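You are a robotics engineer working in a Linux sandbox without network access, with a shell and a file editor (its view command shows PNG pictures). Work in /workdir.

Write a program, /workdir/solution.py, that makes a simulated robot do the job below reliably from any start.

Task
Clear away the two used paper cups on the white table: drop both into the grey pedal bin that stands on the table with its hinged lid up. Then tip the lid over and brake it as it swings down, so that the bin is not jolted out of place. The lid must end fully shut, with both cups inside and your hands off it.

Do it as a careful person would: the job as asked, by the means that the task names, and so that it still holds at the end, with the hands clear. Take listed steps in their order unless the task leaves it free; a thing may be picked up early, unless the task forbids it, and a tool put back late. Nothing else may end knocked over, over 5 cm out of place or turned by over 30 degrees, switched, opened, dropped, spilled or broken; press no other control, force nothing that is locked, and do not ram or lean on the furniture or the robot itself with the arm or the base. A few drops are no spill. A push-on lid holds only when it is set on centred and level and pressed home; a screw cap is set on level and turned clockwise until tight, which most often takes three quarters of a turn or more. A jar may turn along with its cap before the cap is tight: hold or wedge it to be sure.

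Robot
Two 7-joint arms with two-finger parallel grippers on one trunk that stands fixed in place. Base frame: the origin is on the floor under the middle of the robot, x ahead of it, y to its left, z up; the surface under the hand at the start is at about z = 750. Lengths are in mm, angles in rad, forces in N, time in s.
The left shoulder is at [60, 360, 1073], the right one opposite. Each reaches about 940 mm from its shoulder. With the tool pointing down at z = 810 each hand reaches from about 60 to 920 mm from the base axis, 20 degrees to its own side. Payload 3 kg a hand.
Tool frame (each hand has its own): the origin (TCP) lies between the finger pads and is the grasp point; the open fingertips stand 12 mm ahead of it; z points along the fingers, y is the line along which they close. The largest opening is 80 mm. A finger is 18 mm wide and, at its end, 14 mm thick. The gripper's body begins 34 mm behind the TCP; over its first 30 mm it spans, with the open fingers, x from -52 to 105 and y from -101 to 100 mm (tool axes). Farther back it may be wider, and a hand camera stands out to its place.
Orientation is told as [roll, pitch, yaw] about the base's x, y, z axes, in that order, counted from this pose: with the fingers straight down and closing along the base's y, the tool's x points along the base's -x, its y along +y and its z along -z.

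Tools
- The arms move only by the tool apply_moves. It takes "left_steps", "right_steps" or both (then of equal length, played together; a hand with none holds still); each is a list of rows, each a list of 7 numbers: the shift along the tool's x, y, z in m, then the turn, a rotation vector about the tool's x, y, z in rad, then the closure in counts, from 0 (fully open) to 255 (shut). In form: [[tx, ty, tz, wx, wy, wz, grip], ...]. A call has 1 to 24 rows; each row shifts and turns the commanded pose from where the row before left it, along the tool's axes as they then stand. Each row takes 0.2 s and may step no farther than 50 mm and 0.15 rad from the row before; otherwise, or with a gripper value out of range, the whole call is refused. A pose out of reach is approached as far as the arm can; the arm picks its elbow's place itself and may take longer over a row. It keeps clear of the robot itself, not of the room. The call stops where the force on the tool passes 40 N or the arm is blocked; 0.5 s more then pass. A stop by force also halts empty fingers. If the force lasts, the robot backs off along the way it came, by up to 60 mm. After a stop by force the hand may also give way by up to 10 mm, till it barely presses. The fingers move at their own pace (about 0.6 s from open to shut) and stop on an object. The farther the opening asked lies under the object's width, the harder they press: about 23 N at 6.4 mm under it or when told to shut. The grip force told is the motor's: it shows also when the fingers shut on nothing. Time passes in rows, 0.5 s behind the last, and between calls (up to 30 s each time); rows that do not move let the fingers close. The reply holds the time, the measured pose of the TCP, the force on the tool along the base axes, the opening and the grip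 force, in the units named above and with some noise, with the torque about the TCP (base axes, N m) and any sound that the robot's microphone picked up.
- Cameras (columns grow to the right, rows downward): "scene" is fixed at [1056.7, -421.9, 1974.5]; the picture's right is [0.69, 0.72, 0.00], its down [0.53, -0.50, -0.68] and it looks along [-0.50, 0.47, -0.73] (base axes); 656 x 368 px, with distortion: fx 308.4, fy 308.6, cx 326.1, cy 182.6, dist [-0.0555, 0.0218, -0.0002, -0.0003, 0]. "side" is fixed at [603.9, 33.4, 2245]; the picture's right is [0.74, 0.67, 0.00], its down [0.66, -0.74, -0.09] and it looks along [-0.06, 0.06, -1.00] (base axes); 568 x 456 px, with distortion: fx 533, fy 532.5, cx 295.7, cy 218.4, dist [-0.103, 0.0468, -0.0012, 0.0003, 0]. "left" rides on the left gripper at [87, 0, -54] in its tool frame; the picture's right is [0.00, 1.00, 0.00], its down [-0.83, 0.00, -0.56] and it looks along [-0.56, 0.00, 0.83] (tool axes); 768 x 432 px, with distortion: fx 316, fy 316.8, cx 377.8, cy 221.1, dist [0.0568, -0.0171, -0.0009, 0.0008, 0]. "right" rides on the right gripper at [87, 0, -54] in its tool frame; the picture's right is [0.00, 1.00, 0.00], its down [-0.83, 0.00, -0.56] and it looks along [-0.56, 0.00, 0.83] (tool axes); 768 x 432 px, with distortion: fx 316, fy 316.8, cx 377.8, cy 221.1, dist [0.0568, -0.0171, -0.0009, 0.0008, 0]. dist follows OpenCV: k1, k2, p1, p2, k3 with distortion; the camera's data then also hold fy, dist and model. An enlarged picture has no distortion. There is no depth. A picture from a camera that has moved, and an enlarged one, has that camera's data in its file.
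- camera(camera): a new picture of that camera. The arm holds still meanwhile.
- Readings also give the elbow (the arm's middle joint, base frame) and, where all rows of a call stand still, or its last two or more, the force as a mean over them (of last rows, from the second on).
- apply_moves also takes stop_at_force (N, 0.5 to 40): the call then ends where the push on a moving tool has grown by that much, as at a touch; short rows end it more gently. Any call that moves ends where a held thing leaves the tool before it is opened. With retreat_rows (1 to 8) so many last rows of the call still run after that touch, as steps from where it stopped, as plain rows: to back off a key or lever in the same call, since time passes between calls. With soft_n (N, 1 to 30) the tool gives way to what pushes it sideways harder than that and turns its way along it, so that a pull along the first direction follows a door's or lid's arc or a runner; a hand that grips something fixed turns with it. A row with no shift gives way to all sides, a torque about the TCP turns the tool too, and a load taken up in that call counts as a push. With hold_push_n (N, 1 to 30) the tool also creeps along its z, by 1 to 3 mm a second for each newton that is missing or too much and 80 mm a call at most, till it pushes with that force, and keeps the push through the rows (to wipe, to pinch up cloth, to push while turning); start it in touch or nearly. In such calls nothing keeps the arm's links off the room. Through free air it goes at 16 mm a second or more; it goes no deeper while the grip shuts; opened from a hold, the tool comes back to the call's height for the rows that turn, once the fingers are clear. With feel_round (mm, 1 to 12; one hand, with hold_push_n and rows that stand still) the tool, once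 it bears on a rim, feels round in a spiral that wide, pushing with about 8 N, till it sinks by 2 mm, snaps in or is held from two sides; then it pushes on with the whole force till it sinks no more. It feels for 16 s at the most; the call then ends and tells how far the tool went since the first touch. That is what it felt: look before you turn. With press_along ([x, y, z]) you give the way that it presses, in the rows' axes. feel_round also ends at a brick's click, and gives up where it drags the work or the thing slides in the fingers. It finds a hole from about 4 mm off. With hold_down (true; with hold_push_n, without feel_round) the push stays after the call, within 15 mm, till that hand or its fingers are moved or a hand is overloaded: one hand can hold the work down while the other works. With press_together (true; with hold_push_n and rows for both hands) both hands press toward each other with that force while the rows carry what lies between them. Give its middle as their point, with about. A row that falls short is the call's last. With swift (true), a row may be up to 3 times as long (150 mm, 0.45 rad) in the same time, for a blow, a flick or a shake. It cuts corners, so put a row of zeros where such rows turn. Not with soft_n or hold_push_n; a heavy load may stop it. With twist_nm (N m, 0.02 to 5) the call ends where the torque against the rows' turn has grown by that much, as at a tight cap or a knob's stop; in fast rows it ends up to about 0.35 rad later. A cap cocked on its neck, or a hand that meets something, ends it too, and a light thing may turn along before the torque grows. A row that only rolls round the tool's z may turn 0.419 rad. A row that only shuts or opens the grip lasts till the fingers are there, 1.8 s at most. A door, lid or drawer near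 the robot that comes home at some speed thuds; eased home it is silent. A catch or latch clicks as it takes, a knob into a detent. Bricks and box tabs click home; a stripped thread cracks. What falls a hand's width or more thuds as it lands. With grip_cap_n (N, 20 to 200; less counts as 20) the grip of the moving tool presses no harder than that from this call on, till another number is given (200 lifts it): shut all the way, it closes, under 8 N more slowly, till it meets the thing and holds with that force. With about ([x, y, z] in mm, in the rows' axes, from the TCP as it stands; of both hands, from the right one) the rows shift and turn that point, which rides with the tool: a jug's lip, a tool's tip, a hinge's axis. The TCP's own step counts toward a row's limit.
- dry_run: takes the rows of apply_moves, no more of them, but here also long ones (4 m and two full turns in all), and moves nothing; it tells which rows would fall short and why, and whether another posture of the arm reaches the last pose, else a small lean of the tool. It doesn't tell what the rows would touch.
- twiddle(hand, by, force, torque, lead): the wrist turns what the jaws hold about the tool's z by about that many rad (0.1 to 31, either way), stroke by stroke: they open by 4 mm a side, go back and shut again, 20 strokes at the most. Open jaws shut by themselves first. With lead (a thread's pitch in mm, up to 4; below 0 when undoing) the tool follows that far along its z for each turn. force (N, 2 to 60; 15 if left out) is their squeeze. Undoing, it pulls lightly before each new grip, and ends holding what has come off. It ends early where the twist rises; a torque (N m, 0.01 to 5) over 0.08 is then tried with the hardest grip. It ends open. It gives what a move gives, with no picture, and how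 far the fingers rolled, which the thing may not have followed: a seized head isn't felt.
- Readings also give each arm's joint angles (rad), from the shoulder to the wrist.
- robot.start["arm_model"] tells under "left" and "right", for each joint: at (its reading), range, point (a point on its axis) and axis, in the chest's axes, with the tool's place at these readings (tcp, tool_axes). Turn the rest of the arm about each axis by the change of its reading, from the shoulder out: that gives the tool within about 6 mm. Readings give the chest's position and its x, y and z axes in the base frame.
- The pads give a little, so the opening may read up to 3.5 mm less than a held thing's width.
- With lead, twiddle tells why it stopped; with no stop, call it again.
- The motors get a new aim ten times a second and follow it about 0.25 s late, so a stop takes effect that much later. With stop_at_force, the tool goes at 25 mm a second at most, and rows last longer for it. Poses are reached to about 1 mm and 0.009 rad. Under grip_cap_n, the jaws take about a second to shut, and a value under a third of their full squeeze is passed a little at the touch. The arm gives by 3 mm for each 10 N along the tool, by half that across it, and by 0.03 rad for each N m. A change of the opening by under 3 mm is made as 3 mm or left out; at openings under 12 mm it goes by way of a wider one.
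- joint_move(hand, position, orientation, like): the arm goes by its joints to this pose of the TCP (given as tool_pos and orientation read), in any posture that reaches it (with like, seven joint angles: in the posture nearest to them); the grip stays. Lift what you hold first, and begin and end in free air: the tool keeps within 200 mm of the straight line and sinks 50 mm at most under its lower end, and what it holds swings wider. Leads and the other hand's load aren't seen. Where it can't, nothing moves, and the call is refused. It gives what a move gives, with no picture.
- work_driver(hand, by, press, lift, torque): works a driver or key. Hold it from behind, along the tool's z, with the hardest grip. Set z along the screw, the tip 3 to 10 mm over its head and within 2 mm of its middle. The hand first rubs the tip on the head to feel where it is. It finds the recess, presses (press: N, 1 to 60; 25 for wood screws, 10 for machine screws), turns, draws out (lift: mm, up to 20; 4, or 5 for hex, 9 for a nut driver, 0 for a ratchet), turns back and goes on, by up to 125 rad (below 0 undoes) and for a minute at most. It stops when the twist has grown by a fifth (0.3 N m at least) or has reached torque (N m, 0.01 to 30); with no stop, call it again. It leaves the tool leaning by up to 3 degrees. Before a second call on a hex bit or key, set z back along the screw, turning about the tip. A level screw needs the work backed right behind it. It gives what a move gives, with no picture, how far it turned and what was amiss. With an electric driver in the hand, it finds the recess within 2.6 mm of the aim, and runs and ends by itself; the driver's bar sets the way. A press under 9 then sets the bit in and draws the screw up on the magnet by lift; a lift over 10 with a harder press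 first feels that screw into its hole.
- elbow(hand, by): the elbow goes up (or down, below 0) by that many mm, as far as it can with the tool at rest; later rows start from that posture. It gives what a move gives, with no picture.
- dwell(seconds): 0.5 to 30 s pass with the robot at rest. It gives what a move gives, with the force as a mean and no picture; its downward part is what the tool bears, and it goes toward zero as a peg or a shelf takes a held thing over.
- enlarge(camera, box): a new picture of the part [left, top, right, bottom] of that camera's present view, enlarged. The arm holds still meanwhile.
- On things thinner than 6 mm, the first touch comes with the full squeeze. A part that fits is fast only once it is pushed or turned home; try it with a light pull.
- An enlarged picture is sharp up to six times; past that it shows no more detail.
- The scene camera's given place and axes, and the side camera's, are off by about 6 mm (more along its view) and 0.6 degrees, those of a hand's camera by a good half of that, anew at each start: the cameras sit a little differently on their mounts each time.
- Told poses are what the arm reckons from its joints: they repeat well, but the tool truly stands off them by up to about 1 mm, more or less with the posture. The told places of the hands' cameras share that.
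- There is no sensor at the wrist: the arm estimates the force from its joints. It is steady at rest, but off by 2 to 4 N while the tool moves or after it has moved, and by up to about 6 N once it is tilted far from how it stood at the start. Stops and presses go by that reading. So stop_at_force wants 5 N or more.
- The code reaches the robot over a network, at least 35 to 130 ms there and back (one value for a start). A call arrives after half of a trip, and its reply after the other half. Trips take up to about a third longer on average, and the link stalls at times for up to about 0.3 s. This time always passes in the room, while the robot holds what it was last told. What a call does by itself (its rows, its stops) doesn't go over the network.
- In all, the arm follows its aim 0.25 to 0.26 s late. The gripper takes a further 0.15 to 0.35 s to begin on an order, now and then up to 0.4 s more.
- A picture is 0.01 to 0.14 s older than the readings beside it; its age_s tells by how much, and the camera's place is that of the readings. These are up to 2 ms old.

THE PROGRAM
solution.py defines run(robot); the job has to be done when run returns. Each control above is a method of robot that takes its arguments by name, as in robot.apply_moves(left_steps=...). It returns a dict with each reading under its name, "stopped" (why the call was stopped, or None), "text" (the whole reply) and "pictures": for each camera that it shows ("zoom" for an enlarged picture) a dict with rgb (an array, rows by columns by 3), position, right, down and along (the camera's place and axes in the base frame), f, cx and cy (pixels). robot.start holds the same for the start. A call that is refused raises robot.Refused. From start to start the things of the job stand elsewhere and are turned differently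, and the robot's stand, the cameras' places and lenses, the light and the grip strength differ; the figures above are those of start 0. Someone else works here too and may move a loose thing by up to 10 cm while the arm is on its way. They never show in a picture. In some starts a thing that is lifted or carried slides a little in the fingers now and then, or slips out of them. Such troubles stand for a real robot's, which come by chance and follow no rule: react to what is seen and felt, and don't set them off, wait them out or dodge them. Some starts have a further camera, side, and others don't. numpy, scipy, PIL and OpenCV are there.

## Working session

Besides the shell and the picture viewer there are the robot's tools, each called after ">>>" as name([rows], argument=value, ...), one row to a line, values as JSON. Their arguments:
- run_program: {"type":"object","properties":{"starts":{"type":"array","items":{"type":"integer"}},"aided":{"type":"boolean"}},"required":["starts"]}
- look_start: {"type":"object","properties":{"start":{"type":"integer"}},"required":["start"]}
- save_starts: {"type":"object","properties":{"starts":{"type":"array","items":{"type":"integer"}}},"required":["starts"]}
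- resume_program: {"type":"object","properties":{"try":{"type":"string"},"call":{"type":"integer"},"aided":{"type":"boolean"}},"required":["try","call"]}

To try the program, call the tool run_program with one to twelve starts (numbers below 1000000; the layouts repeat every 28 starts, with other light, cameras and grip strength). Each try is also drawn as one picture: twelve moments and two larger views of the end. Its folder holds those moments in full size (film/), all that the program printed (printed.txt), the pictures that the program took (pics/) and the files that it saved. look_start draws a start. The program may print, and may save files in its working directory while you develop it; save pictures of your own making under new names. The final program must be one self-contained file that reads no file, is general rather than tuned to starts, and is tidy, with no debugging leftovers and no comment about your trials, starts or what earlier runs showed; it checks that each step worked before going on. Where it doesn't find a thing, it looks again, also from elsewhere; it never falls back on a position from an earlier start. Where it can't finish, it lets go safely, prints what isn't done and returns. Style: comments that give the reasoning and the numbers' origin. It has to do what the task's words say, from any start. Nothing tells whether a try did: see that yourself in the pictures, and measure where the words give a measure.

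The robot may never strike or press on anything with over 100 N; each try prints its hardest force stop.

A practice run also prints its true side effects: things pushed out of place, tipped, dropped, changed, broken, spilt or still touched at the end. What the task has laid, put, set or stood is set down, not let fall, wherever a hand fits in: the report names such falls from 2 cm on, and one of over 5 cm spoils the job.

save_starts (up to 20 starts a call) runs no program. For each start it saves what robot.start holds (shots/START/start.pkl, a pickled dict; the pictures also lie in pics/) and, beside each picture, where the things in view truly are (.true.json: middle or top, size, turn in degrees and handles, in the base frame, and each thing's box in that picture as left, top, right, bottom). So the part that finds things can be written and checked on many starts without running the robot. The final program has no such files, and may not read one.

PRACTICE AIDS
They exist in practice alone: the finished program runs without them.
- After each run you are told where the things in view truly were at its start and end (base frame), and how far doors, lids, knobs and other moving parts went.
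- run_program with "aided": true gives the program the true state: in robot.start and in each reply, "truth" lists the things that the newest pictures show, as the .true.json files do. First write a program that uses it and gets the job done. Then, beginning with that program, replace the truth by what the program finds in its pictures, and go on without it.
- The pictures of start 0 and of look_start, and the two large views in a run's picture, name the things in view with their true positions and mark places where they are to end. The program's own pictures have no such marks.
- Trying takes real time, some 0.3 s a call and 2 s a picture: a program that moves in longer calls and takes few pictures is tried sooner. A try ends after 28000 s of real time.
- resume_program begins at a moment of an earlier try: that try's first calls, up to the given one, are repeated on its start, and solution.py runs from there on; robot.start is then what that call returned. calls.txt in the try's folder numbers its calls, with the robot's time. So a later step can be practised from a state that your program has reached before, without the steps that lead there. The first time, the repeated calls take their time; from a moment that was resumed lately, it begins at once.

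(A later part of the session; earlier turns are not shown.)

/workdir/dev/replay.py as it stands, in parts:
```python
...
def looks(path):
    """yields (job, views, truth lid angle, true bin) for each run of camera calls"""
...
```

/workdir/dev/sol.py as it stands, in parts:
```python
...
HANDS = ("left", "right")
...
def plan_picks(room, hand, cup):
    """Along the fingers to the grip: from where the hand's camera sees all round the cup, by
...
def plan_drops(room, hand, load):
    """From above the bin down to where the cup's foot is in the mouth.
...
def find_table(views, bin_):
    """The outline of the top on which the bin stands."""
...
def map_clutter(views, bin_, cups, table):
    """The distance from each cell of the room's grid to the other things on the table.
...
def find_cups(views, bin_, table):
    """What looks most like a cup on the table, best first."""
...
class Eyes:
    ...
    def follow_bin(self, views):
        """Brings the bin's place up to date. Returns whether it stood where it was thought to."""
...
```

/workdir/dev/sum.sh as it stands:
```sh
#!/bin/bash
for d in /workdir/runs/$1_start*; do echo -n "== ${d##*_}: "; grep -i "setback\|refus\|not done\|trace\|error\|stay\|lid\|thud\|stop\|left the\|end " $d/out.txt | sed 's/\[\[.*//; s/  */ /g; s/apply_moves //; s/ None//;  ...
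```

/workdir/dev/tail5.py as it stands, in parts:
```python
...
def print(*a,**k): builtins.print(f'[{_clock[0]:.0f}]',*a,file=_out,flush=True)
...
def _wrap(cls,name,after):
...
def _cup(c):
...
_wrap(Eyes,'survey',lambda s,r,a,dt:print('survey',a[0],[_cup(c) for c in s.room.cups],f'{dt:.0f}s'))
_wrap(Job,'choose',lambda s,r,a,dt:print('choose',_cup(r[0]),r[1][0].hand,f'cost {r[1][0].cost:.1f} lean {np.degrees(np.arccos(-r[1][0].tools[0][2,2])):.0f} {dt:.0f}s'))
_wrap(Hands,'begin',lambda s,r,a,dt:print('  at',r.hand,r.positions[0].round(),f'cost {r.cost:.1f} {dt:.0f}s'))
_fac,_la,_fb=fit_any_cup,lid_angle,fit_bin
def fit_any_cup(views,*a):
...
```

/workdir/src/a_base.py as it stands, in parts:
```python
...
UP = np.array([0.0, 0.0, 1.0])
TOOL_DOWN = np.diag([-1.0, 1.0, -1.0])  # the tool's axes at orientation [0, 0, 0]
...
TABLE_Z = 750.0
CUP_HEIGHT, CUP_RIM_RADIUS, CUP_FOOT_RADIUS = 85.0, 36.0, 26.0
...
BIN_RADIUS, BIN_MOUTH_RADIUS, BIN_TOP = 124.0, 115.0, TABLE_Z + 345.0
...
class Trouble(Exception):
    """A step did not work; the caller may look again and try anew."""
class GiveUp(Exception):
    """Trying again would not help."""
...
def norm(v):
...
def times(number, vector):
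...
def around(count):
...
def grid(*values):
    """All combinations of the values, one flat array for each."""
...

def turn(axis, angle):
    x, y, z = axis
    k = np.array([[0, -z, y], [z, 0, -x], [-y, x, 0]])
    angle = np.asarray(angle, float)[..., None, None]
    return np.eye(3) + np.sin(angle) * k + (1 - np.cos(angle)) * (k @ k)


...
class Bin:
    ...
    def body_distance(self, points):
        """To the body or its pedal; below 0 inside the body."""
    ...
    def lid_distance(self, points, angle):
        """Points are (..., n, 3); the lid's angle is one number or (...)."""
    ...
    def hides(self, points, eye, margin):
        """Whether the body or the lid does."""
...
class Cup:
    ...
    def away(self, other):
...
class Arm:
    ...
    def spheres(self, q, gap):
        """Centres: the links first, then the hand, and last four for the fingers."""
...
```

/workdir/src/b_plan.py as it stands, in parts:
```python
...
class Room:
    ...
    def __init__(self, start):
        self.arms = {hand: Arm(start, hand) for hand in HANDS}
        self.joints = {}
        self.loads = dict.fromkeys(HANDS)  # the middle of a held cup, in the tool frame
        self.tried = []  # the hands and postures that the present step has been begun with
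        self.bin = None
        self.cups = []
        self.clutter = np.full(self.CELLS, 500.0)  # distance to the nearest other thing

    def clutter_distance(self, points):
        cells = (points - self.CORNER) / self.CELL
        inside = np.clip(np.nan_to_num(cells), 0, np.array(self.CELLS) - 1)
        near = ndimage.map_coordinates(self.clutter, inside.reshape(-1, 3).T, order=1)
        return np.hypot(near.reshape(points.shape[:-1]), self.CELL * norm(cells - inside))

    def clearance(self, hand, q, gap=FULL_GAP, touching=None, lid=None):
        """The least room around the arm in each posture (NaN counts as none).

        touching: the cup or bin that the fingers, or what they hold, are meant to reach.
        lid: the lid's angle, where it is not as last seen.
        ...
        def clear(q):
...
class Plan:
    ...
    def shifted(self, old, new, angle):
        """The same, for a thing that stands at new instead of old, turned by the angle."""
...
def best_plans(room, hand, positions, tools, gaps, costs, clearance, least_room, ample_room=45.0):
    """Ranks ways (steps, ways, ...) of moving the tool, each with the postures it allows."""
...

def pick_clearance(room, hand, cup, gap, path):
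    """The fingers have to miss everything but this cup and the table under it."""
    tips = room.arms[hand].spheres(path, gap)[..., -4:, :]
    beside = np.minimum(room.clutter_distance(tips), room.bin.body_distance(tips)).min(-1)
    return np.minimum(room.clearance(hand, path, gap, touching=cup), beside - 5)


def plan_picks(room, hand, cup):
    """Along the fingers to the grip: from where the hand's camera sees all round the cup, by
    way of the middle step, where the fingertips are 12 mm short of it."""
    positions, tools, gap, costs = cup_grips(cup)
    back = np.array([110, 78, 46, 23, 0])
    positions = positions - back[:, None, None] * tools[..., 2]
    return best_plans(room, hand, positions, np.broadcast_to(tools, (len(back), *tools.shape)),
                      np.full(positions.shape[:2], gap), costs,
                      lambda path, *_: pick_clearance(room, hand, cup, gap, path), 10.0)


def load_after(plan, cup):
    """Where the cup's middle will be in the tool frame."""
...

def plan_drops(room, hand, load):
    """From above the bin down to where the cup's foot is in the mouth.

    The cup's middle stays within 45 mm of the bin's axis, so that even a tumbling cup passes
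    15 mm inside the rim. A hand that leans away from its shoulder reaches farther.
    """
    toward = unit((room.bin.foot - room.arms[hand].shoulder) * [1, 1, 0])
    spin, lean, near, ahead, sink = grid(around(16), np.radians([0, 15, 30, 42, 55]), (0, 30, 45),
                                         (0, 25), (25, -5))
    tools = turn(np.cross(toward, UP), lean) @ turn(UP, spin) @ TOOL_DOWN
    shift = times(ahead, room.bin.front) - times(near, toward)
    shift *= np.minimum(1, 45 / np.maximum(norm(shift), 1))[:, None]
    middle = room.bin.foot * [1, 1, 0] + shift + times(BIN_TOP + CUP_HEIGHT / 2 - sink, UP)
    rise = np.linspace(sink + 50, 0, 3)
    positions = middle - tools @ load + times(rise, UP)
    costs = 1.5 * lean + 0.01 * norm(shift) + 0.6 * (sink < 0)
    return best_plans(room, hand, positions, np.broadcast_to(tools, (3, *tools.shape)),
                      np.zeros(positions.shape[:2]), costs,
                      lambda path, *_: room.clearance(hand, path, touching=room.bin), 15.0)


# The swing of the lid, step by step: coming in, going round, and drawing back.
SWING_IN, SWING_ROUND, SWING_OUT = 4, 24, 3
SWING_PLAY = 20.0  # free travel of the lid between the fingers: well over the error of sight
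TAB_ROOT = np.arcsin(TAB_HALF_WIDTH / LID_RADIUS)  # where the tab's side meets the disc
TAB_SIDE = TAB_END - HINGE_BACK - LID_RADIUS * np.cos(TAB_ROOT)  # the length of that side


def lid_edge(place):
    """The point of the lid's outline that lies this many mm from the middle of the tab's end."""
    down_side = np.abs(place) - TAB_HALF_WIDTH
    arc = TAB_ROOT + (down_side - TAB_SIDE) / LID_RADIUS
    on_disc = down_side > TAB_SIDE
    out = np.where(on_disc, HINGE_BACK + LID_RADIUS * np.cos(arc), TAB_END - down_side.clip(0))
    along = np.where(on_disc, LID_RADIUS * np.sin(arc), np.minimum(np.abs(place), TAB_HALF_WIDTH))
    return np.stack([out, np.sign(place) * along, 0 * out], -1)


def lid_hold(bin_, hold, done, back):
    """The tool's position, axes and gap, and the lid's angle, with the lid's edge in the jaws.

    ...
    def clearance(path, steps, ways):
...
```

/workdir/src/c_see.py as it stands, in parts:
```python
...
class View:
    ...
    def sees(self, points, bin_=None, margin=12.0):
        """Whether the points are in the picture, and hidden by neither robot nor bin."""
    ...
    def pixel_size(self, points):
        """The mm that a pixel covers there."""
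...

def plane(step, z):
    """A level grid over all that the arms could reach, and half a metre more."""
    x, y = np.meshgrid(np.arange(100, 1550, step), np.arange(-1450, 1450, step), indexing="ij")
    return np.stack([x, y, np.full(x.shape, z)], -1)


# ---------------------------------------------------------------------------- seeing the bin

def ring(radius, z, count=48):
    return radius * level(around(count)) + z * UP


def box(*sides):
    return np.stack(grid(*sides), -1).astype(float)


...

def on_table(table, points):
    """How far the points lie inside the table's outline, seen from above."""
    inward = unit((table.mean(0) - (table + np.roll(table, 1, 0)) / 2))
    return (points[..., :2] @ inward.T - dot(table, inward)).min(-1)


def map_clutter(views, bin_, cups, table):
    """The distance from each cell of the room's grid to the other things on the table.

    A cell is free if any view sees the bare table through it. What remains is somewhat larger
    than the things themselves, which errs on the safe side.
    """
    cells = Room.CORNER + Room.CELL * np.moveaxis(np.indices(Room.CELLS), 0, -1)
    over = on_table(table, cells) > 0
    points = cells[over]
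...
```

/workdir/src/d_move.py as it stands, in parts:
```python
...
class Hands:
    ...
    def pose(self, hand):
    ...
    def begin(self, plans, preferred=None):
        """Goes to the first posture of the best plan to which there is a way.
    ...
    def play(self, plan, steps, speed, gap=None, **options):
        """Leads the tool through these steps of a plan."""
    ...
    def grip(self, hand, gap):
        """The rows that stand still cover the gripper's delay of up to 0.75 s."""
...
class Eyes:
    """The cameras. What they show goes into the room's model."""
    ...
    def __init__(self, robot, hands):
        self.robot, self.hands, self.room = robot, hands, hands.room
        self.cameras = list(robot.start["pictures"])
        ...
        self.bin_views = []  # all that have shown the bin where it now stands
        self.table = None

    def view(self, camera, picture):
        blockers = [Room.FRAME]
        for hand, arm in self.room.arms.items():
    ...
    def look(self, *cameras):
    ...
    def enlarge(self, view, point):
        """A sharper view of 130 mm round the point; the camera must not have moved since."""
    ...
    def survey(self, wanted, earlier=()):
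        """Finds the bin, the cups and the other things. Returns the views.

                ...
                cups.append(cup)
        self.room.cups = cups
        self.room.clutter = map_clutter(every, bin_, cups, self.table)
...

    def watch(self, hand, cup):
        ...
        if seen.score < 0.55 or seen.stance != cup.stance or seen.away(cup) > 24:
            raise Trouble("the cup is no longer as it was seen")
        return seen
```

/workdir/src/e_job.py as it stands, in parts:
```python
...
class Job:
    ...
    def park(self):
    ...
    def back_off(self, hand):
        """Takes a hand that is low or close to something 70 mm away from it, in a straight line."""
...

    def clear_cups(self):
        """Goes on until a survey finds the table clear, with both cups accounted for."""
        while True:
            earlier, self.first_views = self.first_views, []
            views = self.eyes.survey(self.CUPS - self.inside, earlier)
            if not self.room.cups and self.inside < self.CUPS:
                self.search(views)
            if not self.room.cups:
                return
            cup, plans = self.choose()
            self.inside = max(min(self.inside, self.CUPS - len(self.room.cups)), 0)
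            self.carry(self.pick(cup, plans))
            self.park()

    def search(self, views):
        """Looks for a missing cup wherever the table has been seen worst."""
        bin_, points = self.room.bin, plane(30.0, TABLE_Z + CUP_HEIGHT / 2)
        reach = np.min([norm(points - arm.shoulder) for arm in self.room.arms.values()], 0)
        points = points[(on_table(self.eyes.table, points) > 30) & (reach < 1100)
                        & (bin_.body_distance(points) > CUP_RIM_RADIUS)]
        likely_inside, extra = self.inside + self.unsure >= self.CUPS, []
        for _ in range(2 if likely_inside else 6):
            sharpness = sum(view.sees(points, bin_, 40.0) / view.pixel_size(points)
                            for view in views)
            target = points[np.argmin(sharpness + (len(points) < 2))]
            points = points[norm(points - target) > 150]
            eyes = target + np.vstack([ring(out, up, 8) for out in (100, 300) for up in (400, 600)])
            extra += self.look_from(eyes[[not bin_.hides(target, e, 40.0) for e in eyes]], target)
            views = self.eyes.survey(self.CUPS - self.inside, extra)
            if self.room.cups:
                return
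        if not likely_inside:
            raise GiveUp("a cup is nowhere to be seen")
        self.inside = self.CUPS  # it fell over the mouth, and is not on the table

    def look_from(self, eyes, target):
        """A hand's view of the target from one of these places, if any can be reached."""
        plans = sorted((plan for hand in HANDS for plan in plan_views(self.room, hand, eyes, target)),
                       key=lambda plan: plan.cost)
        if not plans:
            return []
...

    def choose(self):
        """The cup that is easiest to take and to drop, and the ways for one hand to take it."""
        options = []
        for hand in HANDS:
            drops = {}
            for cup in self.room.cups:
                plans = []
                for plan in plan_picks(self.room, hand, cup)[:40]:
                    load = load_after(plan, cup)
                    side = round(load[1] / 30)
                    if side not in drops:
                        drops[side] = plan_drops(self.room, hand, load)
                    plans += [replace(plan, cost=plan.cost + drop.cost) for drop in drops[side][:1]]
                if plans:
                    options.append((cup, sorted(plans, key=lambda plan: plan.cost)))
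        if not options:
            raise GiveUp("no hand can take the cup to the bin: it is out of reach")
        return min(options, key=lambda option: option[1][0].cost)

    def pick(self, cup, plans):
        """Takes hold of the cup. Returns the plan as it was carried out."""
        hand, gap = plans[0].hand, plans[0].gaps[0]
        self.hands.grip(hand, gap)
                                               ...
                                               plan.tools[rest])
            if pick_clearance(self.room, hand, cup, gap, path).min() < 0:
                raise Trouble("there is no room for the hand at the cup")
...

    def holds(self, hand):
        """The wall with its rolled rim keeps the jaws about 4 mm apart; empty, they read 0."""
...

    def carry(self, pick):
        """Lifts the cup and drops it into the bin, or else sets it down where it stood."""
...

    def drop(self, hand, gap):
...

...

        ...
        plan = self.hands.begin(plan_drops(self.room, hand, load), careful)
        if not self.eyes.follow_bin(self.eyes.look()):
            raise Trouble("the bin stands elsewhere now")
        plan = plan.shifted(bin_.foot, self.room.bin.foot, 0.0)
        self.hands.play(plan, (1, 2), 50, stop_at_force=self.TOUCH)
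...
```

>>> run_program(starts=[15,16,17,18,19,20,21,22,23,24,25,26], aided=true)

```text
start 15: the program ran to its end; ended at 81 s after 42 calls; force stops 0; side effects: none; picture: runs/016_start15/film.png
truly, at the start (base frame, mm): paper cup middle [911.0, -233.0, 793.0], turned -173.0 degrees; paper cup middle [662.0, -59.0, 793.0], turned -7.0 degrees; pedal bin lid middle [753.0, -58.0, 1224.0], turned to 94.0 degrees (shut 0.0, open 94.0)
truly, at the end (base frame, mm): paper cup middle [911.0, -233.0, 793.0], turned -173.0 degrees; paper cup middle [818.0, 73.0, 817.0], turned -6.0 degrees; pedal bin lid middle [753.0, -58.0, 1224.0], turned to 94.0 degrees (shut 0.0, open 94.0)
truly, parts that move: pedal bin lid turns from 0 (shut) to 94 (open) degrees: 94 at the start, 94 to 94 on the way, 94 at the end; pedal turns from 0 (shut) to 6 (open) degrees: -0 at the start, -0 to -0 on the way, -0 at the end

start 16: the program ran to its end; ended at 185 s after 100 calls; force stops 0; side effects: none; picture: runs/016_start16/film.png
truly, at the start (base frame, mm): paper cup middle [986.0, 339.0, 793.0], turned 46.0 degrees; bin top [698.0, -56.0, 774.0], turned -97.0 degrees; paper cup middle [809.0, -292.0, 793.0], turned 91.0 degrees; pedal bin lid middle [845.0, -74.0, 1224.0], turned to 94.0 degrees (shut 0.0, open 94.0)
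truly, at the end (base frame, mm): pedal bin lid middle [697.0, -56.0, 1113.0], turned to -0.0 degrees (shut 0.0, open 94.0)
truly, parts that move: pedal bin lid turns from 0 (shut) to 94 (open) degrees: 94 at the start, -0 to 94 on the way, -0 at the end; pedal turns from 0 (shut) to 6 (open) degrees: -0 at the start, -0 to -0 on the way, -0 at the end

start 17: the program ran to its end; ended at 207 s after 116 calls; force stops 0; side effects: none; picture: runs/016_start17/film.png
truly, at the start (base frame, mm): paper cup middle [667.0, -1023.0, 793.0], turned 157.0 degrees; paper cup middle [504.0, -722.0, 793.0], turned -28.0 degrees; pedal bin lid middle [849.0, -640.0, 1224.0], turned to 94.0 degrees (shut 0.0, open 94.0)
truly, at the end (base frame, mm): pedal bin lid middle [919.0, -508.0, 1113.0], turned to -0.0 degrees (shut 0.0, open 94.0)
truly, parts that move: pedal bin lid turns from 0 (shut) to 94 (open) degrees: 94 at the start, -0 to 94 on the way, -0 at the end; pedal turns from 0 (shut) to 6 (open) degrees: -0 at the start, -0 to -0 on the way, -0 at the end

start 18: the program ran to its end; ended at 228 s after 131 calls; force stops 0; side effects: none; picture: runs/016_start18/film.png
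truly, at the start (base frame, mm): paper cup middle [415.0, -429.0, 793.0], turned 29.0 degrees; bin top [845.0, -25.0, 774.0], turned -167.0 degrees; paper cup middle [293.0, 87.0, 793.0], turned -79.0 degrees; pedal bin lid middle [878.0, -169.0, 1224.0], turned to 94.0 degrees (shut 0.0, open 94.0)
truly, at the end (base frame, mm): pedal bin lid middle [845.0, -24.0, 1113.0], turned to -0.0 degrees (shut 0.0, open 94.0)
truly, parts that move: pedal bin lid turns from 0 (shut) to 94 (open) degrees: 94 at the start, -0 to 94 on the way, -0 at the end; pedal turns from 0 (shut) to 6 (open) degrees: -0 at the start, -0 to -0 on the way, -0 at the end

start 19: the program ran to its end; ended at 186 s after 104 calls; force stops 0; side effects: none; picture: runs/016_start19/film.png
truly, at the start (base frame, mm): paper cup middle [353.0, -211.0, 793.0], turned 53.0 degrees; bin top [677.0, -58.0, 774.0], turned 175.0 degrees; paper cup middle [405.0, 175.0, 793.0], turned -22.0 degrees; pedal bin lid middle [664.0, -205.0, 1224.0], turned to 94.0 degrees (shut 0.0, open 94.0)
truly, at the end (base frame, mm): pedal bin lid middle [677.0, -57.0, 1113.0], turned to -0.0 degrees (shut 0.0, open 94.0)
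truly, parts that move: pedal bin lid turns from 0 (shut) to 94 (open) degrees: 94 at the start, -0 to 94 on the way, -0 at the end; pedal turns from 0 (shut) to 6 (open) degrees: -0 at the start, -0 to -0 on the way, -0 at the end

start 20: the program ran to its end; ended at 228 s after 121 calls; force stops 0; side effects: none; picture: runs/016_start20/film.png
truly, at the start (base frame, mm): paper cup middle [411.0, -265.0, 793.0], turned -20.0 degrees; bin top [782.0, -76.0, 774.0], turned 145.0 degrees; paper cup middle [301.0, 213.0, 793.0], turned -81.0 degrees; pedal bin lid middle [697.0, -197.0, 1224.0], turned to 94.0 degrees (shut 0.0, open 94.0)
truly, at the end (base frame, mm): pedal bin lid middle [783.0, -75.0, 1113.0], turned to -0.0 degrees (shut 0.0, open 94.0)
truly, parts that move: pedal bin lid turns from 0 (shut) to 94 (open) degrees: 94 at the start, -0 to 94 on the way, -0 at the end; pedal turns from 0 (shut) to 6 (open) degrees: -0 at the start, -0 to -0 on the way, -0 at the end

start 21: the program ran to its end; ended at 7 s after 7 calls; force stops 0; side effects: none; picture: runs/016_start21/film.png
truly, at the start (base frame, mm): paper cup middle [441.0, 193.0, 793.0], turned -28.0 degrees; bin top [869.0, 438.0, 774.0], turned 48.0 degrees; paper cup middle [473.0, 509.0, 793.0], turned -96.0 degrees; pedal bin lid middle [760.0, 538.0, 1224.0], turned to 94.0 degrees (shut 0.0, open 94.0)
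truly, at the end (base frame, mm): paper cup middle [441.0, 193.0, 793.0], turned -28.0 degrees; bin top [869.0, 438.0, 774.0], turned 48.0 degrees; paper cup middle [473.0, 509.0, 793.0], turned -96.0 degrees; pedal bin lid middle [760.0, 538.0, 1224.0], turned to 94.0 degrees (shut 0.0, open 94.0)
truly, parts that move: pedal bin lid turns from 0 (shut) to 94 (open) degrees: 94 at the start, 94 to 94 on the way, 94 at the end

start 22: the program ran to its end; ended at 284 s after 148 calls; force stops 0; side effects: none; picture: runs/016_start22/film.png
truly, at the start (base frame, mm): paper cup middle [614.0, -271.0, 793.0], turned 9.0 degrees; bin top [736.0, -54.0, 774.0], turned -12.0 degrees; paper cup middle [280.0, 98.0, 793.0], turned -116.0 degrees; pedal bin lid middle [768.0, 91.0, 1224.0], turned to 94.0 degrees (shut 0.0, open 94.0)
truly, at the end (base frame, mm): paper cup middle [743.0, 19.0, 804.0], turned -71.0 degrees; pedal bin lid middle [736.0, -55.0, 1113.0], turned to -0.0 degrees (shut 0.0, open 94.0)
truly, parts that move: pedal bin lid turns from 0 (shut) to 94 (open) degrees: 94 at the start, -0 to 94 on the way, -0 at the end; pedal turns from 0 (shut) to 6 (open) degrees: -0 at the start, -0 to -0 on the way, -0 at the end

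start 23: the program ran to its end; ended at 187 s after 104 calls; force stops 0; side effects: none; picture: runs/016_start23/film.png
truly, at the start (base frame, mm): paper cup middle [489.0, -219.0, 793.0], turned -146.0 degrees; bin top [661.0, 35.0, 774.0], turned -179.0 degrees; paper cup middle [290.0, 40.0, 793.0], turned 25.0 degrees; pedal bin lid middle [663.0, -113.0, 1224.0], turned to 94.0 degrees (shut 0.0, open 94.0)
truly, at the end (base frame, mm): pedal bin lid middle [661.0, 36.0, 1113.0], turned to -0.0 degrees (shut 0.0, open 94.0)
truly, parts that move: pedal bin lid turns from 0 (shut) to 94 (open) degrees: 94 at the start, -0 to 94 on the way, -0 at the end; pedal turns from 0 (shut) to 6 (open) degrees: -0 at the start, -0 to -0 on the way, -0 at the end

start 24: the program ran to its end; ended at 223 s after 118 calls; force stops 0; side effects: none; picture: runs/016_start24/film.png
truly, at the start (base frame, mm): paper cup middle [340.0, -199.0, 793.0], turned -27.0 degrees; bin top [654.0, 139.0, 774.0], turned 47.0 degrees; paper cup middle [335.0, 378.0, 793.0], turned -71.0 degrees; pedal bin lid middle [546.0, 240.0, 1224.0], turned to 94.0 degrees (shut 0.0, open 94.0)
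truly, at the end (base frame, mm): pedal bin lid middle [655.0, 138.0, 1113.0], turned to -0.0 degrees (shut 0.0, open 94.0)
truly, parts that move: pedal bin lid turns from 0 (shut) to 94 (open) degrees: 94 at the start, -0 to 94 on the way, -0 at the end; pedal turns from 0 (shut) to 6 (open) degrees: -0 at the start, -0 to -0 on the way, -0 at the end

start 25: the program ran to its end; ended at 171 s after 102 calls; force stops 0; side effects: none; picture: runs/016_start25/film.png
truly, at the start (base frame, mm): paper cup middle [438.0, -176.0, 793.0], turned -43.0 degrees; bin top [725.0, 94.0, 774.0], turned -81.0 degrees; paper cup middle [510.0, 187.0, 793.0], turned -16.0 degrees; pedal bin lid middle [871.0, 116.0, 1224.0], turned to 94.0 degrees (shut 0.0, open 94.0)
truly, at the end (base frame, mm): pedal bin lid middle [724.0, 94.0, 1113.0], turned to -0.0 degrees (shut 0.0, open 94.0)
truly, parts that move: pedal bin lid turns from 0 (shut) to 94 (open) degrees: 94 at the start, -0 to 94 on the way, -0 at the end; pedal turns from 0 (shut) to 6 (open) degrees: -0 at the start, -0 to -0 on the way, -0 at the end

start 26: the program ran to its end; ended at 237 s after 119 calls; force stops 0; side effects: none; picture: runs/016_start26/film.png
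truly, at the start (base frame, mm): paper cup middle [438.0, -5.0, 793.0], turned 93.0 degrees; bin top [657.0, -93.0, 774.0], turned -164.0 degrees; paper cup middle [273.0, 201.0, 793.0], turned 31.0 degrees; pedal bin lid middle [699.0, -235.0, 1224.0], turned to 94.0 degrees (shut 0.0, open 94.0)
truly, at the end (base frame, mm): pedal bin lid middle [657.0, -92.0, 1113.0], turned to -0.0 degrees (shut 0.0, open 94.0)
truly, parts that move: pedal bin lid turns from 0 (shut) to 94 (open) degrees: 94 at the start, -0 to 94 on the way, -0 at the end; pedal turns from 0 (shut) to 6 (open) degrees: -0 at the start, -0 to -0 on the way, -0 at the end
```

```bash
cd /workdir; dev/sum.sh 016; cat runs/016_start15/out.txt runs/016_start21/out.txt | grep -v fresh | cut -c1-150; grep -v "fresh\|bin True" runs/016_start22/out.txt | cut -c1-120 | head -40
```

```text
== start15: [69] thud ;[81] Not done: 1 cup(s) not in the bin, lid not shut; no hand can take the cup to the bin: it is out of reach.;[81] end 208s real, 34 cpu;
== start16: [65] thud ;[119] thud ;[130] lid 94 t 94.0;[159] lid 62 t 61.2;[185] lid 0 t -0.0;[185] end 360s real, 55 cpu;
== start17: [65] thud ;[131] lid 94 t 94.0;[181] lid 60 t 60.4;[207] lid 0 t -0.0;[207] end 384s real, 72 cpu;
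== start18: [57] thud ;[94] the cup is no longer as it was seen.;[147] thud ;[160] lid 94 t 94.0;[177] REFUSED joint_move it found no way there; nothing moved {'hand': 'right', 'position': [798.3697303909832, -187.6570508030847;[177] joint_move was refused: it found no way there; nothing moved.;[181] lid 94 t 94.0;[201] lid 60 t 60.2;[228] lid 0 t -0.0;[228] end 386s real, 61 cpu;
== start19: [57] thud ;[118] thud ;[129] lid 94 t 94.0;[160] lid 60 t 59.6;[186] lid 0 t -0.0;[186] end 334s real, 57 cpu;
== start20: [74] thud ;[107] the cup is no longer as it was seen.;[166] thud ;[178] lid 94 t 94.0;[205] lid 60 t 60.0;[228] lid 0 t -0.0;[228] end 418s real, 67 cpu;
== start21: [6] Not done: 2 cup(s) not in the bin, lid not shut; no hand can take the cup to the bin: it is out of reach.;[6] end 105s real, 22 cpu;
== start22: [50] joint_move thud stopped (right hand): the held thing left the tool; the commanded pose is now the measured one ;[51] the cup slipped out of the fingers.;[93] stopped in row 9 (right hand): the held thing left the tool; the commanded pose is now the measured one ;[95] the cup slipped out of the fingers.;[157] thud ;[212] thud ;[223] lid 94 t 94.0;[254] lid 62 t 60.1;[283] lid 0 t -0.0;[283] end 445s real, 81 cpu;
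== start23: [64] thud ;[121] thud ;[132] lid 94 t 94.0;[160] lid 60 t 60.2;[187] lid 0 t -0.0;[187] end 346s real, 52 cpu;
== start24: [36] the cup is no longer as it was seen.;[92] thud ;[163] thud ;[173] lid 94 t 94.0;[198] lid 62 t 60.5;[223] lid 0 t -0.0;[223] end 411s real, 72 cpu;
== start25: [60] thud ;[111] thud ;[120] lid 94 t 94.0;[144] lid 62 t 60.8;[170] lid 0 t -0.0;[170] end 311s real, 43 cpu;
== start26: [52] stopped in row 8 (right hand): the held thing left the tool; the commanded pose is now the measured one ;[53] the cup slipped out of the fingers.;[112] thud ;[168] thud ;[179] lid 94 t 94.0;[209] lid 62 t 60.8;[236] lid 0 t -0.0;[236] end 411s real, 74 cpu;
[0] bin False err front -0.4 side -0.3 head -0.5
[7] bin True err front -0.2 side -1.8 head -0.3
[7] survey 2 ['upr(665,-61) s0.89 e4', 'upr(913,-234) s0.89 e2'] 14s
[7] choose upr(665,-61) s0.89 e4 left cost 2.3 lean 16 2s
[35]   at left [614. -75. 924.] cost 2.3 0s
[35]   fit 1 upr(663,-63) s0.91 e4
[38]   fit 1 upr(663,-63) s0.89 e4
[63]   at left [ 784.  102. 1203.] cost 1.5 6s
[63] bin True err front -0.6 side -0.5 head -0.3
[69]     apply_moves thud None [[782.0, 102.8, 1127.9], [267.7, -402.0, 1538.7]]
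[81] bin True err front -0.4 side -0.8 head -0.2
[81] survey 1 ['upr(913,-234) s0.89 e2'] 9s
[81] Not done: 1 cup(s) not in the bin, lid not shut; no hand can take the cup to the bin: it is out of reach.
[81] end 208s real, 34 cpu
[0] bin False err front -1.3 side -3.1 head -0.6
[6] bin True err front -0.7 side -1.3 head -0.6
[6] survey 2 ['upr(471,511) s0.89 e3', 'upr(440,194) s0.88 e1'] 17s
[6] Not done: 2 cup(s) not in the bin, lid not shut; no hand can take the cup to the bin: it is out of reach.
[6] end 105s real, 22 cpu
[0] bin False err front 0.5 side -0.9 head -0.4
[8] survey 2 ['upr(279,99) s0.87 e1', 'upr(612,-270) s0.86 e2'] 14s
[8] choose upr(279,99) s0.87 e1 right cost 1.3 lean 7 4s
[35]   at right [325.  99. 922.] cost 1.3 0s
[35]   fit 1 upr(279,97) s0.93 e1
[38]   fit 1 upr(279,99) s0.86 e1
[50]     joint_move thud stopped (right hand): the held thing left the tool; the commanded pose is now the measured one 
[51] Setback: the cup slipped out of the fingers.
[59]   fit 2 lyi(441,48) s0.73 e0
[59] survey 2 ['upr(612,-270) s0.84 e2', 'lyi(441,48) s0.73 e0'] 9s
[59] choose lyi(441,48) s0.73 e0 right cost 2.6 lean 13 5s
[82]   at right [436.  72. 892.] cost 2.6 0s
[82]   fit 1 lyi(441,45) s0.81 e3
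[86]   fit 1 lyi(441,45) s0.82 e3
[93]     apply_moves None stopped in row 9 (right hand): the held thing left the tool; the commanded pose is now the mea
[95] Setback: the cup slipped out of the fingers.
[106]   fit 2 lyi(521,58) s0.70 e1
[106] survey 2 ['upr(612,-270) s0.84 e2', 'lyi(521,58) s0.70 e1'] 10s
[106] choose lyi(521,58) s0.70 e1 right cost 1.5 lean 13 5s
[130]   at right [504.  76. 892.] cost 1.5 0s
[130]   fit 1 lyi(522,58) s0.79 e1
[134]   fit 1 lyi(521,58) s0.81 e1
[149]   at right [ 709.  -67. 1191.] cost 0.9 0s
[157]     apply_moves thud None [[267.6, 402.2, 1538.6], [709.0, -66.1, 1116.5]]
[170] survey 1 ['upr(612,-273) s0.84 e3'] 7s
[170] choose upr(612,-273) s0.84 e3 right cost 3.4 lean 16 3s
[188]   at right [ 566. -246.  924.] cost 3.4 0s
[188]   fit 1 upr(615,-271) s0.68 e1
[192]   fit 1 upr(615,-271) s0.71 e1
[205]   at right [ 705.  -38. 1207.] cost 0.8 0s
[212]     apply_moves thud None [[267.4, 402.4, 1538.5], [704.2, -38.4, 1132.2]]
[223] survey 0 [] 7s
[223] lid 94 true 94.0
[244]   at left [ 696.  106. 1413.] cost 1.6 0s
[254] lid 62 true 60.1
[283] lid 0 true -0.0
[283] end 445s real, 81 cpu
```

```bash
cd /workdir/dev; cat >> replay.py <<'E'

def state(path,upto=None):
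    """job after its last (or given) full look, with the survey redone offline"""
    allv=[]
    for k,(job,V,T) in enumerate(looks(path)):
        if len(V)>1:
            job.eyes.follow_bin(V); last=V
            if job.eyes.table is None: job.eyes.table=find_table(V+job.first_views,job.room.bin)
        if k==upto: break
    room=job.room; room.cups=[c for c in find_cups(last,room.bin,job.eyes.table) if c.score>0.65]
    room.clutter=map_clutter(last,room.bin,room.cups,job.eyes.table)
    return job,last,T
E
cat > t20.py <<'E'
from replay import *
import sys
for n in (15,21):
    job,V,T=state(f'/workdir/runs/016_start{n}/log.pkl'); room=job.room
    for clutter in (1,0):
      if not clutter: room.clutter=room.clutter*0+500
      for h in HANDS:
        for cup in room.cups:
            P=plan_picks(room,h,cup)
            print(n,clutter,h,round(cup.x),round(cup.y),len(P),P and round(P[0].cost,1),[len(plan_drops(room,h,np.array([0,s,24.]))) for s in (30,-30)])
E
python t20.py
```

```text
15 1 left 913 -234 0 [] [158, 195]
15 1 left 1379 -553 0 [] [158, 195]
15 1 right 913 -234 338 1.5 [0, 0]
15 1 right 1379 -553 0 [] [0, 0]
15 0 left 913 -234 0 [] [158, 195]
15 0 left 1379 -553 0 [] [158, 195]
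15 0 right 913 -234 338 1.5 [0, 0]
15 0 right 1379 -553 0 [] [0, 0]
21 1 left 436 190 343 0.5 [0, 0]
21 1 left 468 507 356 0.5 [0, 0]
21 1 right 436 190 391 0.7 [0, 0]
21 1 right 468 507 0 [] [0, 0]
21 0 left 436 190 343 0.5 [0, 0]
21 0 left 468 507 356 0.5 [0, 0]
21 0 right 436 190 391 0.7 [0, 0]
21 0 right 468 507 0 [] [0, 0]
```

```bash
cd /workdir && python - <<'E'
p='src/b_plan.py'; s=open(p).read()
a=s.index("def pick_clearance"); b=s.index("def plan_picks")
s=s[:a]+'''def close_clearance(room, hand, thing, gap, path):
    """For a hand at a cup, or with one at the bin: the fingers get a smaller margin."""
    tips = room.arms[hand].spheres(path, gap)[..., -4:, :]
    beside = np.min([room.clutter_distance(tips), room.bin.body_distance(tips),
                     room.bin.lid_distance(tips, room.bin.lid)], (0, -1))
    return np.minimum(room.clearance(hand, path, gap, touching=thing), beside - 5)


'''+s[b:].replace("pick_clearance","close_clearance")
a=s.index("def plan_drops"); b=s.index("# The swing of the lid, step by step")
s=s[:a]+'''def plan_drops(room, hand, load):
    """From above the bin down to where the cup's foot is in the mouth, or just over it.

    The cup's middle stays within 60 mm of the bin's axis, so that even a tumbling cup passes
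    inside the rim. A hand that leans away from its shoulder reaches farther, and one that
    veers to a side gets round the lid.
    """
    toward = np.arctan2(*(room.bin.foot - room.arms[hand].shoulder)[1::-1])
    shifts = np.vstack([np.zeros(3), ring(30, 0, 6), ring(60, 0, 10)])
    spin, lean, veer, shift, sink = grid(around(12), np.radians([0, 15, 30, 45, 60, 75]),
                                         np.radians([0, -35, 35, -70, 70]),
                                         np.arange(len(shifts)), (25, -5, -35))
    costs = 1.5 * lean + 0.3 * np.abs(veer) + 0.012 * norm(shifts[shift]) + 0.02 * (25 - sink)
    order = np.argsort(costs)
    plans = []
    for i in np.array_split(order[((lean > 0) | (veer == 0))[order]], 16):
        if plans and min(plan.cost for plan in plans) < costs[i[0]] + 1.2:
            break
        tools = (turn(UP, toward + veer[i]) @ turn([0, -1, 0], lean[i]) @ turn(UP, spin[i])
                 @ TOOL_DOWN)
        middle = (room.bin.foot * [1, 1, 0] + shifts[shift[i]]
                  + times(BIN_TOP + CUP_HEIGHT / 2 - sink[i], UP))
        positions = middle - tools @ load + times(np.linspace(sink[i] + 50, 0, 3), UP)
        plans += best_plans(room, hand, positions, np.broadcast_to(tools, (3, *tools.shape)),
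                            np.zeros(positions.shape[:2]), costs[i],
                            lambda path, *_: close_clearance(room, hand, room.bin, 60, path), 15.0)
    return sorted(plans, key=lambda plan: plan.cost)


def plan_relay(room, hand, cup, load, table):
    """Ways to set a held cup down on a free spot from which the other hand can take it."""
    spots = plane(50.0, TABLE_Z + 15)
    free = np.min([on_table(table, spots), room.clutter_distance(spots),
                   room.bin.body_distance(spots) - 30]
                  + [norm(spots - other.middle) - 50 for other in room.cups if other is not cup], 0)
    # The hand is 200 mm wide; beyond room for that, nearness to both arms decides.
    reach = np.max([norm(spots - arm.shoulder) for arm in room.arms.values()], 0)
    costs = reach - 5 * np.minimum(free, 120)
    for x, y, _ in spots[free > 70][np.argsort(costs[free > 70])[:24:2]]:
        there = replace(cup, x=x, y=y)
        # Setting down is taking, played with the cup as it now sits in the fingers.
        plans = [plan for plan in plan_picks(room, hand, there)
                 if norm((there.middle - plan.positions[-1]) @ plan.tools[-1] - load) < 6]
        if plans and plan_picks(room, HANDS[hand == "left"], there):
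            return plans
    return []


'''+s[b:]
open(p,'w').write(s)

# plane and ring are plain geometry
p='src/c_see.py'; s=open(p).read()
a=s.index("def plane(step, z):"); b=s.index("# ---------------------------------------------------------------------------- seeing the bin")
plane=s[a:b]; s=s[:a]+s[b:]
a=s.index("def ring(radius"); b=s.index("def box(*sides)")
ring=s[a:b]; s=s[:a]+s[b:]
a=s.index("def on_table(table"); b=s.index("def map_clutter")
ont=s[a:b]; s=s[:a]+s[b:]
open(p,'w').write(s)
p='src/a_base.py'; s=open(p).read()
s=s.replace("def turn(axis, angle):",ring+plane+ont+"def turn(axis, angle):")
open(p,'w').write(s)

p='src/d_move.py'; s=open(p).read()
a=s.index("        cups = []\n        for cup in find_cups"); b=s.index("        self.room.cups = cups")
s=s[:a]+'''        cups = []
        for cup in find_cups(every, bin_, self.table)[:wanted + 3]:
            if cup.score < self.CUP_SURE:
                if len(cups) >= wanted or cup.score < 0.45:
                    break
                nearest = sorted((view for view in views if view.sees(cup.middle, bin_)),
                                 key=lambda view: view.pixel_size(cup.middle))
                sharp = [self.enlarge(view, cup.middle) for view in nearest[:2]]
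                cup = fit_any_cup(sharp or every, cup.x, cup.y, bin_, self.table, 25.0)
            # Each close look that found no cup at the place speaks against one.
            if cup.score - 0.05 * sum(cup.away(c) < 25 for c in self.doubted) > self.CUP_SEEN:
                cups.append(cup)
'''+s[b:]
s=s.replace('''        self.table = None

''','''        self.table = None
        self.doubted = []  # cups that a close look did not bear out

''').replace('''            raise Trouble("the cup is no longer as it was seen")''','''            self.doubted.append(cup)
            raise Trouble("the cup is no longer as it was seen")''')
open(p,'w').write(s)

p='src/e_job.py'; s=open(p).read()
s=s.replace("pick_clearance","close_clearance")
a=s.index("    def clear_cups"); b=s.index("    def look_from")
s=s[:a]+'''    def clear_cups(self):
        """Goes on until a survey finds the table clear, with both cups accounted for."""
        for _ in range(2 * self.CUPS + 1):
            earlier, self.first_views = self.first_views, []
            views = self.eyes.survey(self.CUPS - self.inside, earlier)
            self.inside = max(min(self.inside, self.CUPS - len(self.room.cups)), 0)
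            choice = self.inside < self.CUPS and (self.choose() or self.search(views))
            if not choice:
                return
            cup, plans, relay = choice
            self.carry(self.pick(cup, plans), cup, relay)
            self.park()
        raise Trouble("the table is not yet clear")

    def search(self, views):
        """Looks from elsewhere until there is a cup to take; returns None if none is left.

        It looks closer at cups that seem hemmed in, then wherever the table has been seen worst.
        """
        bin_, points = self.room.bin, plane(30.0, TABLE_Z + CUP_HEIGHT / 2)
        reach = np.min([norm(points - arm.shoulder) for arm in self.room.arms.values()], 0)
        points = points[(on_table(self.eyes.table, points) > 30) & (reach < 1100)
                        & (bin_.body_distance(points) > CUP_RIM_RADIUS)]
        targets = [cup.middle for cup in self.room.cups]
        looked, extra = np.zeros(len(points)), []
        for _ in range(2 if self.inside + max(self.unsure, len(targets)) >= self.CUPS else 6):
            sharpness = sum(view.sees(points, bin_, 40.0) / view.pixel_size(points)
                            for view in views)
            target = targets.pop() if targets else points[np.argmin(sharpness + 100 * looked)]
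            looked += norm(points - target) < 150
            eyes = target + np.vstack([ring(out, up, 8) for out in (100, 300) for up in (400, 600)])
            extra += self.look_from(eyes[[not bin_.hides(target, e, 40.0) for e in eyes]], target)
            views = self.eyes.survey(self.CUPS - self.inside, extra)
            choice = self.choose()
            if choice:
                return choice
        if self.inside + self.unsure < self.CUPS or any(
                cup.score > Eyes.CUP_SURE for cup in self.room.cups):
            raise GiveUp("a cup is out of reach" if self.room.cups else "a cup is not to be seen")
        self.inside = self.CUPS  # it fell over the mouth, and is not on the table
        return None

'''+s[b:]
a=s.index("    def choose"); b=s.index("    def pick")
s=s[:a]+'''    def choose(self):
        """The easiest cup, ways for one hand to take it, and whether the other has to drop it."""
        options, drops = [], {}
        for hand, cup in itertools.product(HANDS, self.room.cups):
            plans = []
            picks = plan_picks(self.room, hand, cup)[:40]
            for plan in picks:
                load = load_after(plan, cup)
                key = hand, round(load[1] / 30)
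                if key not in drops:
                    drops[key] = plan_drops(self.room, hand, load)
                plans += [replace(plan, cost=plan.cost + drop.cost) for drop in drops[key][:1]]
            if picks:
                options.append((cup, sorted(plans, key=lambda p: p.cost) or picks, not plans))
        for cup, plans, relay in sorted(options, key=lambda o: (o[2], o[1][0].cost)):
            hand, load = plans[0].hand, load_after(plans[0], cup)
            if not relay or (plan_drops(self.room, HANDS[hand == "left"], load)
                             and plan_relay(self.room, hand, cup, load, self.eyes.table)):
                return cup, plans, relay
        return None

'''+s[b:]
a=s.index("    def carry"); b=s.index("        if not self.eyes.follow_bin(self.eyes.look()):\n            raise Trouble(\"the bin stands elsewhere now\")\n        plan = plan.shifted(bin_.foot, self.room.bin.foot, 0.0)")
s=s[:a]+'''    def carry(self, pick, cup, relay):
        """Lifts the cup and drops it into the bin, or else sets it down."""
        hand, gap = pick.hand, pick.gaps[0]
        for attempt in range(7):
            try:
                if attempt == 0:
                    self.hands.play(pick, (3, 2, 1, 0), 80, 0.0)
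                else:
                    self.back_off(hand)
                if attempt < 4 and not relay:
                    return self.drop(hand, gap)
                plans = plan_relay(self.room, hand, cup, self.room.loads[hand], self.eyes.table)
                return self.set_down(plans if plans and attempt < 5 else [pick])
            except Trouble as trouble:
                self.hands.grip(hand, 0.0)
                if not self.holds(hand):
                    self.room.loads[hand] = None
                    off_axis = norm((self.hands.pose(hand)[0] - self.room.bin.foot)[:2])
                    # The hand goes on for up to 100 mm after the cup has left it.
                    self.unsure += int(off_axis < BIN_RADIUS + 100)
                    raise Trouble("the cup slipped out of the fingers") from None
                print(f"Setback: {trouble}.")
        raise GiveUp(f"the {hand} hand can neither drop its cup nor set it down")

    def bring(self, plans):
        """Takes a held cup to where one of the plans begins."""
        def careful(position, tool):
            # As one carries any cup: not upside down, and over the table.
            over = on_table(self.eyes.table, position + tool @ self.room.loads[plans[0].hand])
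            return (tool[..., 2, 2] < -0.2) & (over > 10)

        return self.hands.begin(plans, careful)

    def set_down(self, plans):
        plan = self.bring(plans)
        try:
            self.hands.play(plan, (1, 2, 3, 4), 50, 0.0, stop_at_force=self.TOUCH)
        except Trouble:
            # A cup that has slid in the fingers meets the table up to 20 mm early.
            if self.hands.pose(plan.hand)[0][2] > plan.positions[-1, 2] + 20:
                raise
        self.hands.grip(plan.hand, plan.gaps[-1])
        self.room.loads[plan.hand] = None
        self.room.tried.clear()

    def drop(self, hand, gap):
        bin_ = self.room.bin
        plan = self.bring(plan_drops(self.room, hand, self.room.loads[hand]))
'''+s[b:]
open(p,'w').write(s)
p='dev/tail5.py'; s=open(p).read()
s=s.replace("_wrap(Job,'choose',lambda s,r,a,dt:print('choose',_cup(r[0]),r[1][0].hand,","_wrap(Job,'choose',lambda s,r,a,dt:print('choose none') if not r else print('choose',_cup(r[0]),r[1][0].hand,'RELAY'*r[2],")
s=s.replace("f'cost {r.cost:.1f} {dt:.0f}s'","f'cost {r.cost:.1f} lean {np.degrees(np.arccos(-r.tools[0][2,2])):.0f} {dt:.0f}s'")
open(p,'w').write(s)
E
cd dev; ./build.sh tail5.py; cat > t20.py <<'E'
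from replay import *
import sys,time
for n in (15,21,17,18):
    job,V,T=state(f'/workdir/runs/016_start{n}/log.pkl',0); room=job.room
    for h in HANDS:
        t=time.time(); D=[plan_drops(room,h,np.array([0,s,24.])) for s in (30,-30)]
        print(n,h,[(len(d),round(d[0].cost,1),round(np.degrees(np.arccos(-d[0].tools[0][2,2]))),(d[0].positions[-1]-room.bin.foot).round()) if d else None for d in D],round(time.time()-t,1))
    if n==15: room.cups=[c for c in room.cups if 900<c.x<1000]
    t=time.time(); c=job.choose(); print(c and (c[0],c[1][0].hand,c[2]),round(time.time()-t,1))
    if n==15: P=plan_relay(room,'right',c[0],load_after(c[1][0],c[0]),job.eyes.table); print(len(P),P[0].positions[-1],P[0].cost)
E
python t20.py
```

```text
15 left [(176, np.float64(1.9), 30, array([-14.,  33., 406.])), (149, np.float64(1.8), 30, array([ -0.,  32., 413.]))] 0.5
15 right [(170, np.float64(5.1), 60, array([-80.,  54., 412.])), (100, np.float64(5.3), 60, array([-54.,  51., 427.]))] 8.1
(Cup(x=np.float64(917.0), y=np.float64(-234.0), stance='upright', heading=0.0, score=0.8945809602737427), 'right', False) 8.1
160 [550.         117.58823529 813.        ] 0.463178646120701
21 left [(267, np.float64(3.3), 45, array([-32., -20., 399.])), (278, np.float64(3.5), 30, array([-61., -18., 406.]))] 4.4
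21 right [None, None] 0.7
(Cup(x=np.float64(468.0), y=np.float64(507.0), stance='upright', heading=0.0, score=0.886959433555603), 'left', False) 6.5
17 left [None, None] 0.7
17 right [(305, np.float64(2.7), 45, array([  4.,  15., 428.])), (138, np.float64(2.9), 30, array([-55.,  67., 383.]))] 0.8
(Cup(x=np.float64(500.0), y=np.float64(-721.0), stance='upright', heading=0.0, score=0.8985211849212646), 'right', False) 1.4
18 left [(347, np.float64(2.2), 30, array([-64., -12., 406.])), (340, np.float64(2.3), 30, array([-41.,  34., 406.]))] 1.0
18 right [(268, np.float64(2.2), 15, array([-83., -26., 409.])), (105, np.float64(1.9), 30, array([-33.,  14., 406.]))] 0.5
(Cup(x=np.float64(420.0), y=np.float64(-432.0), stance='upright', heading=0.0, score=0.8977979421615601), 'right', False) 3.4
```

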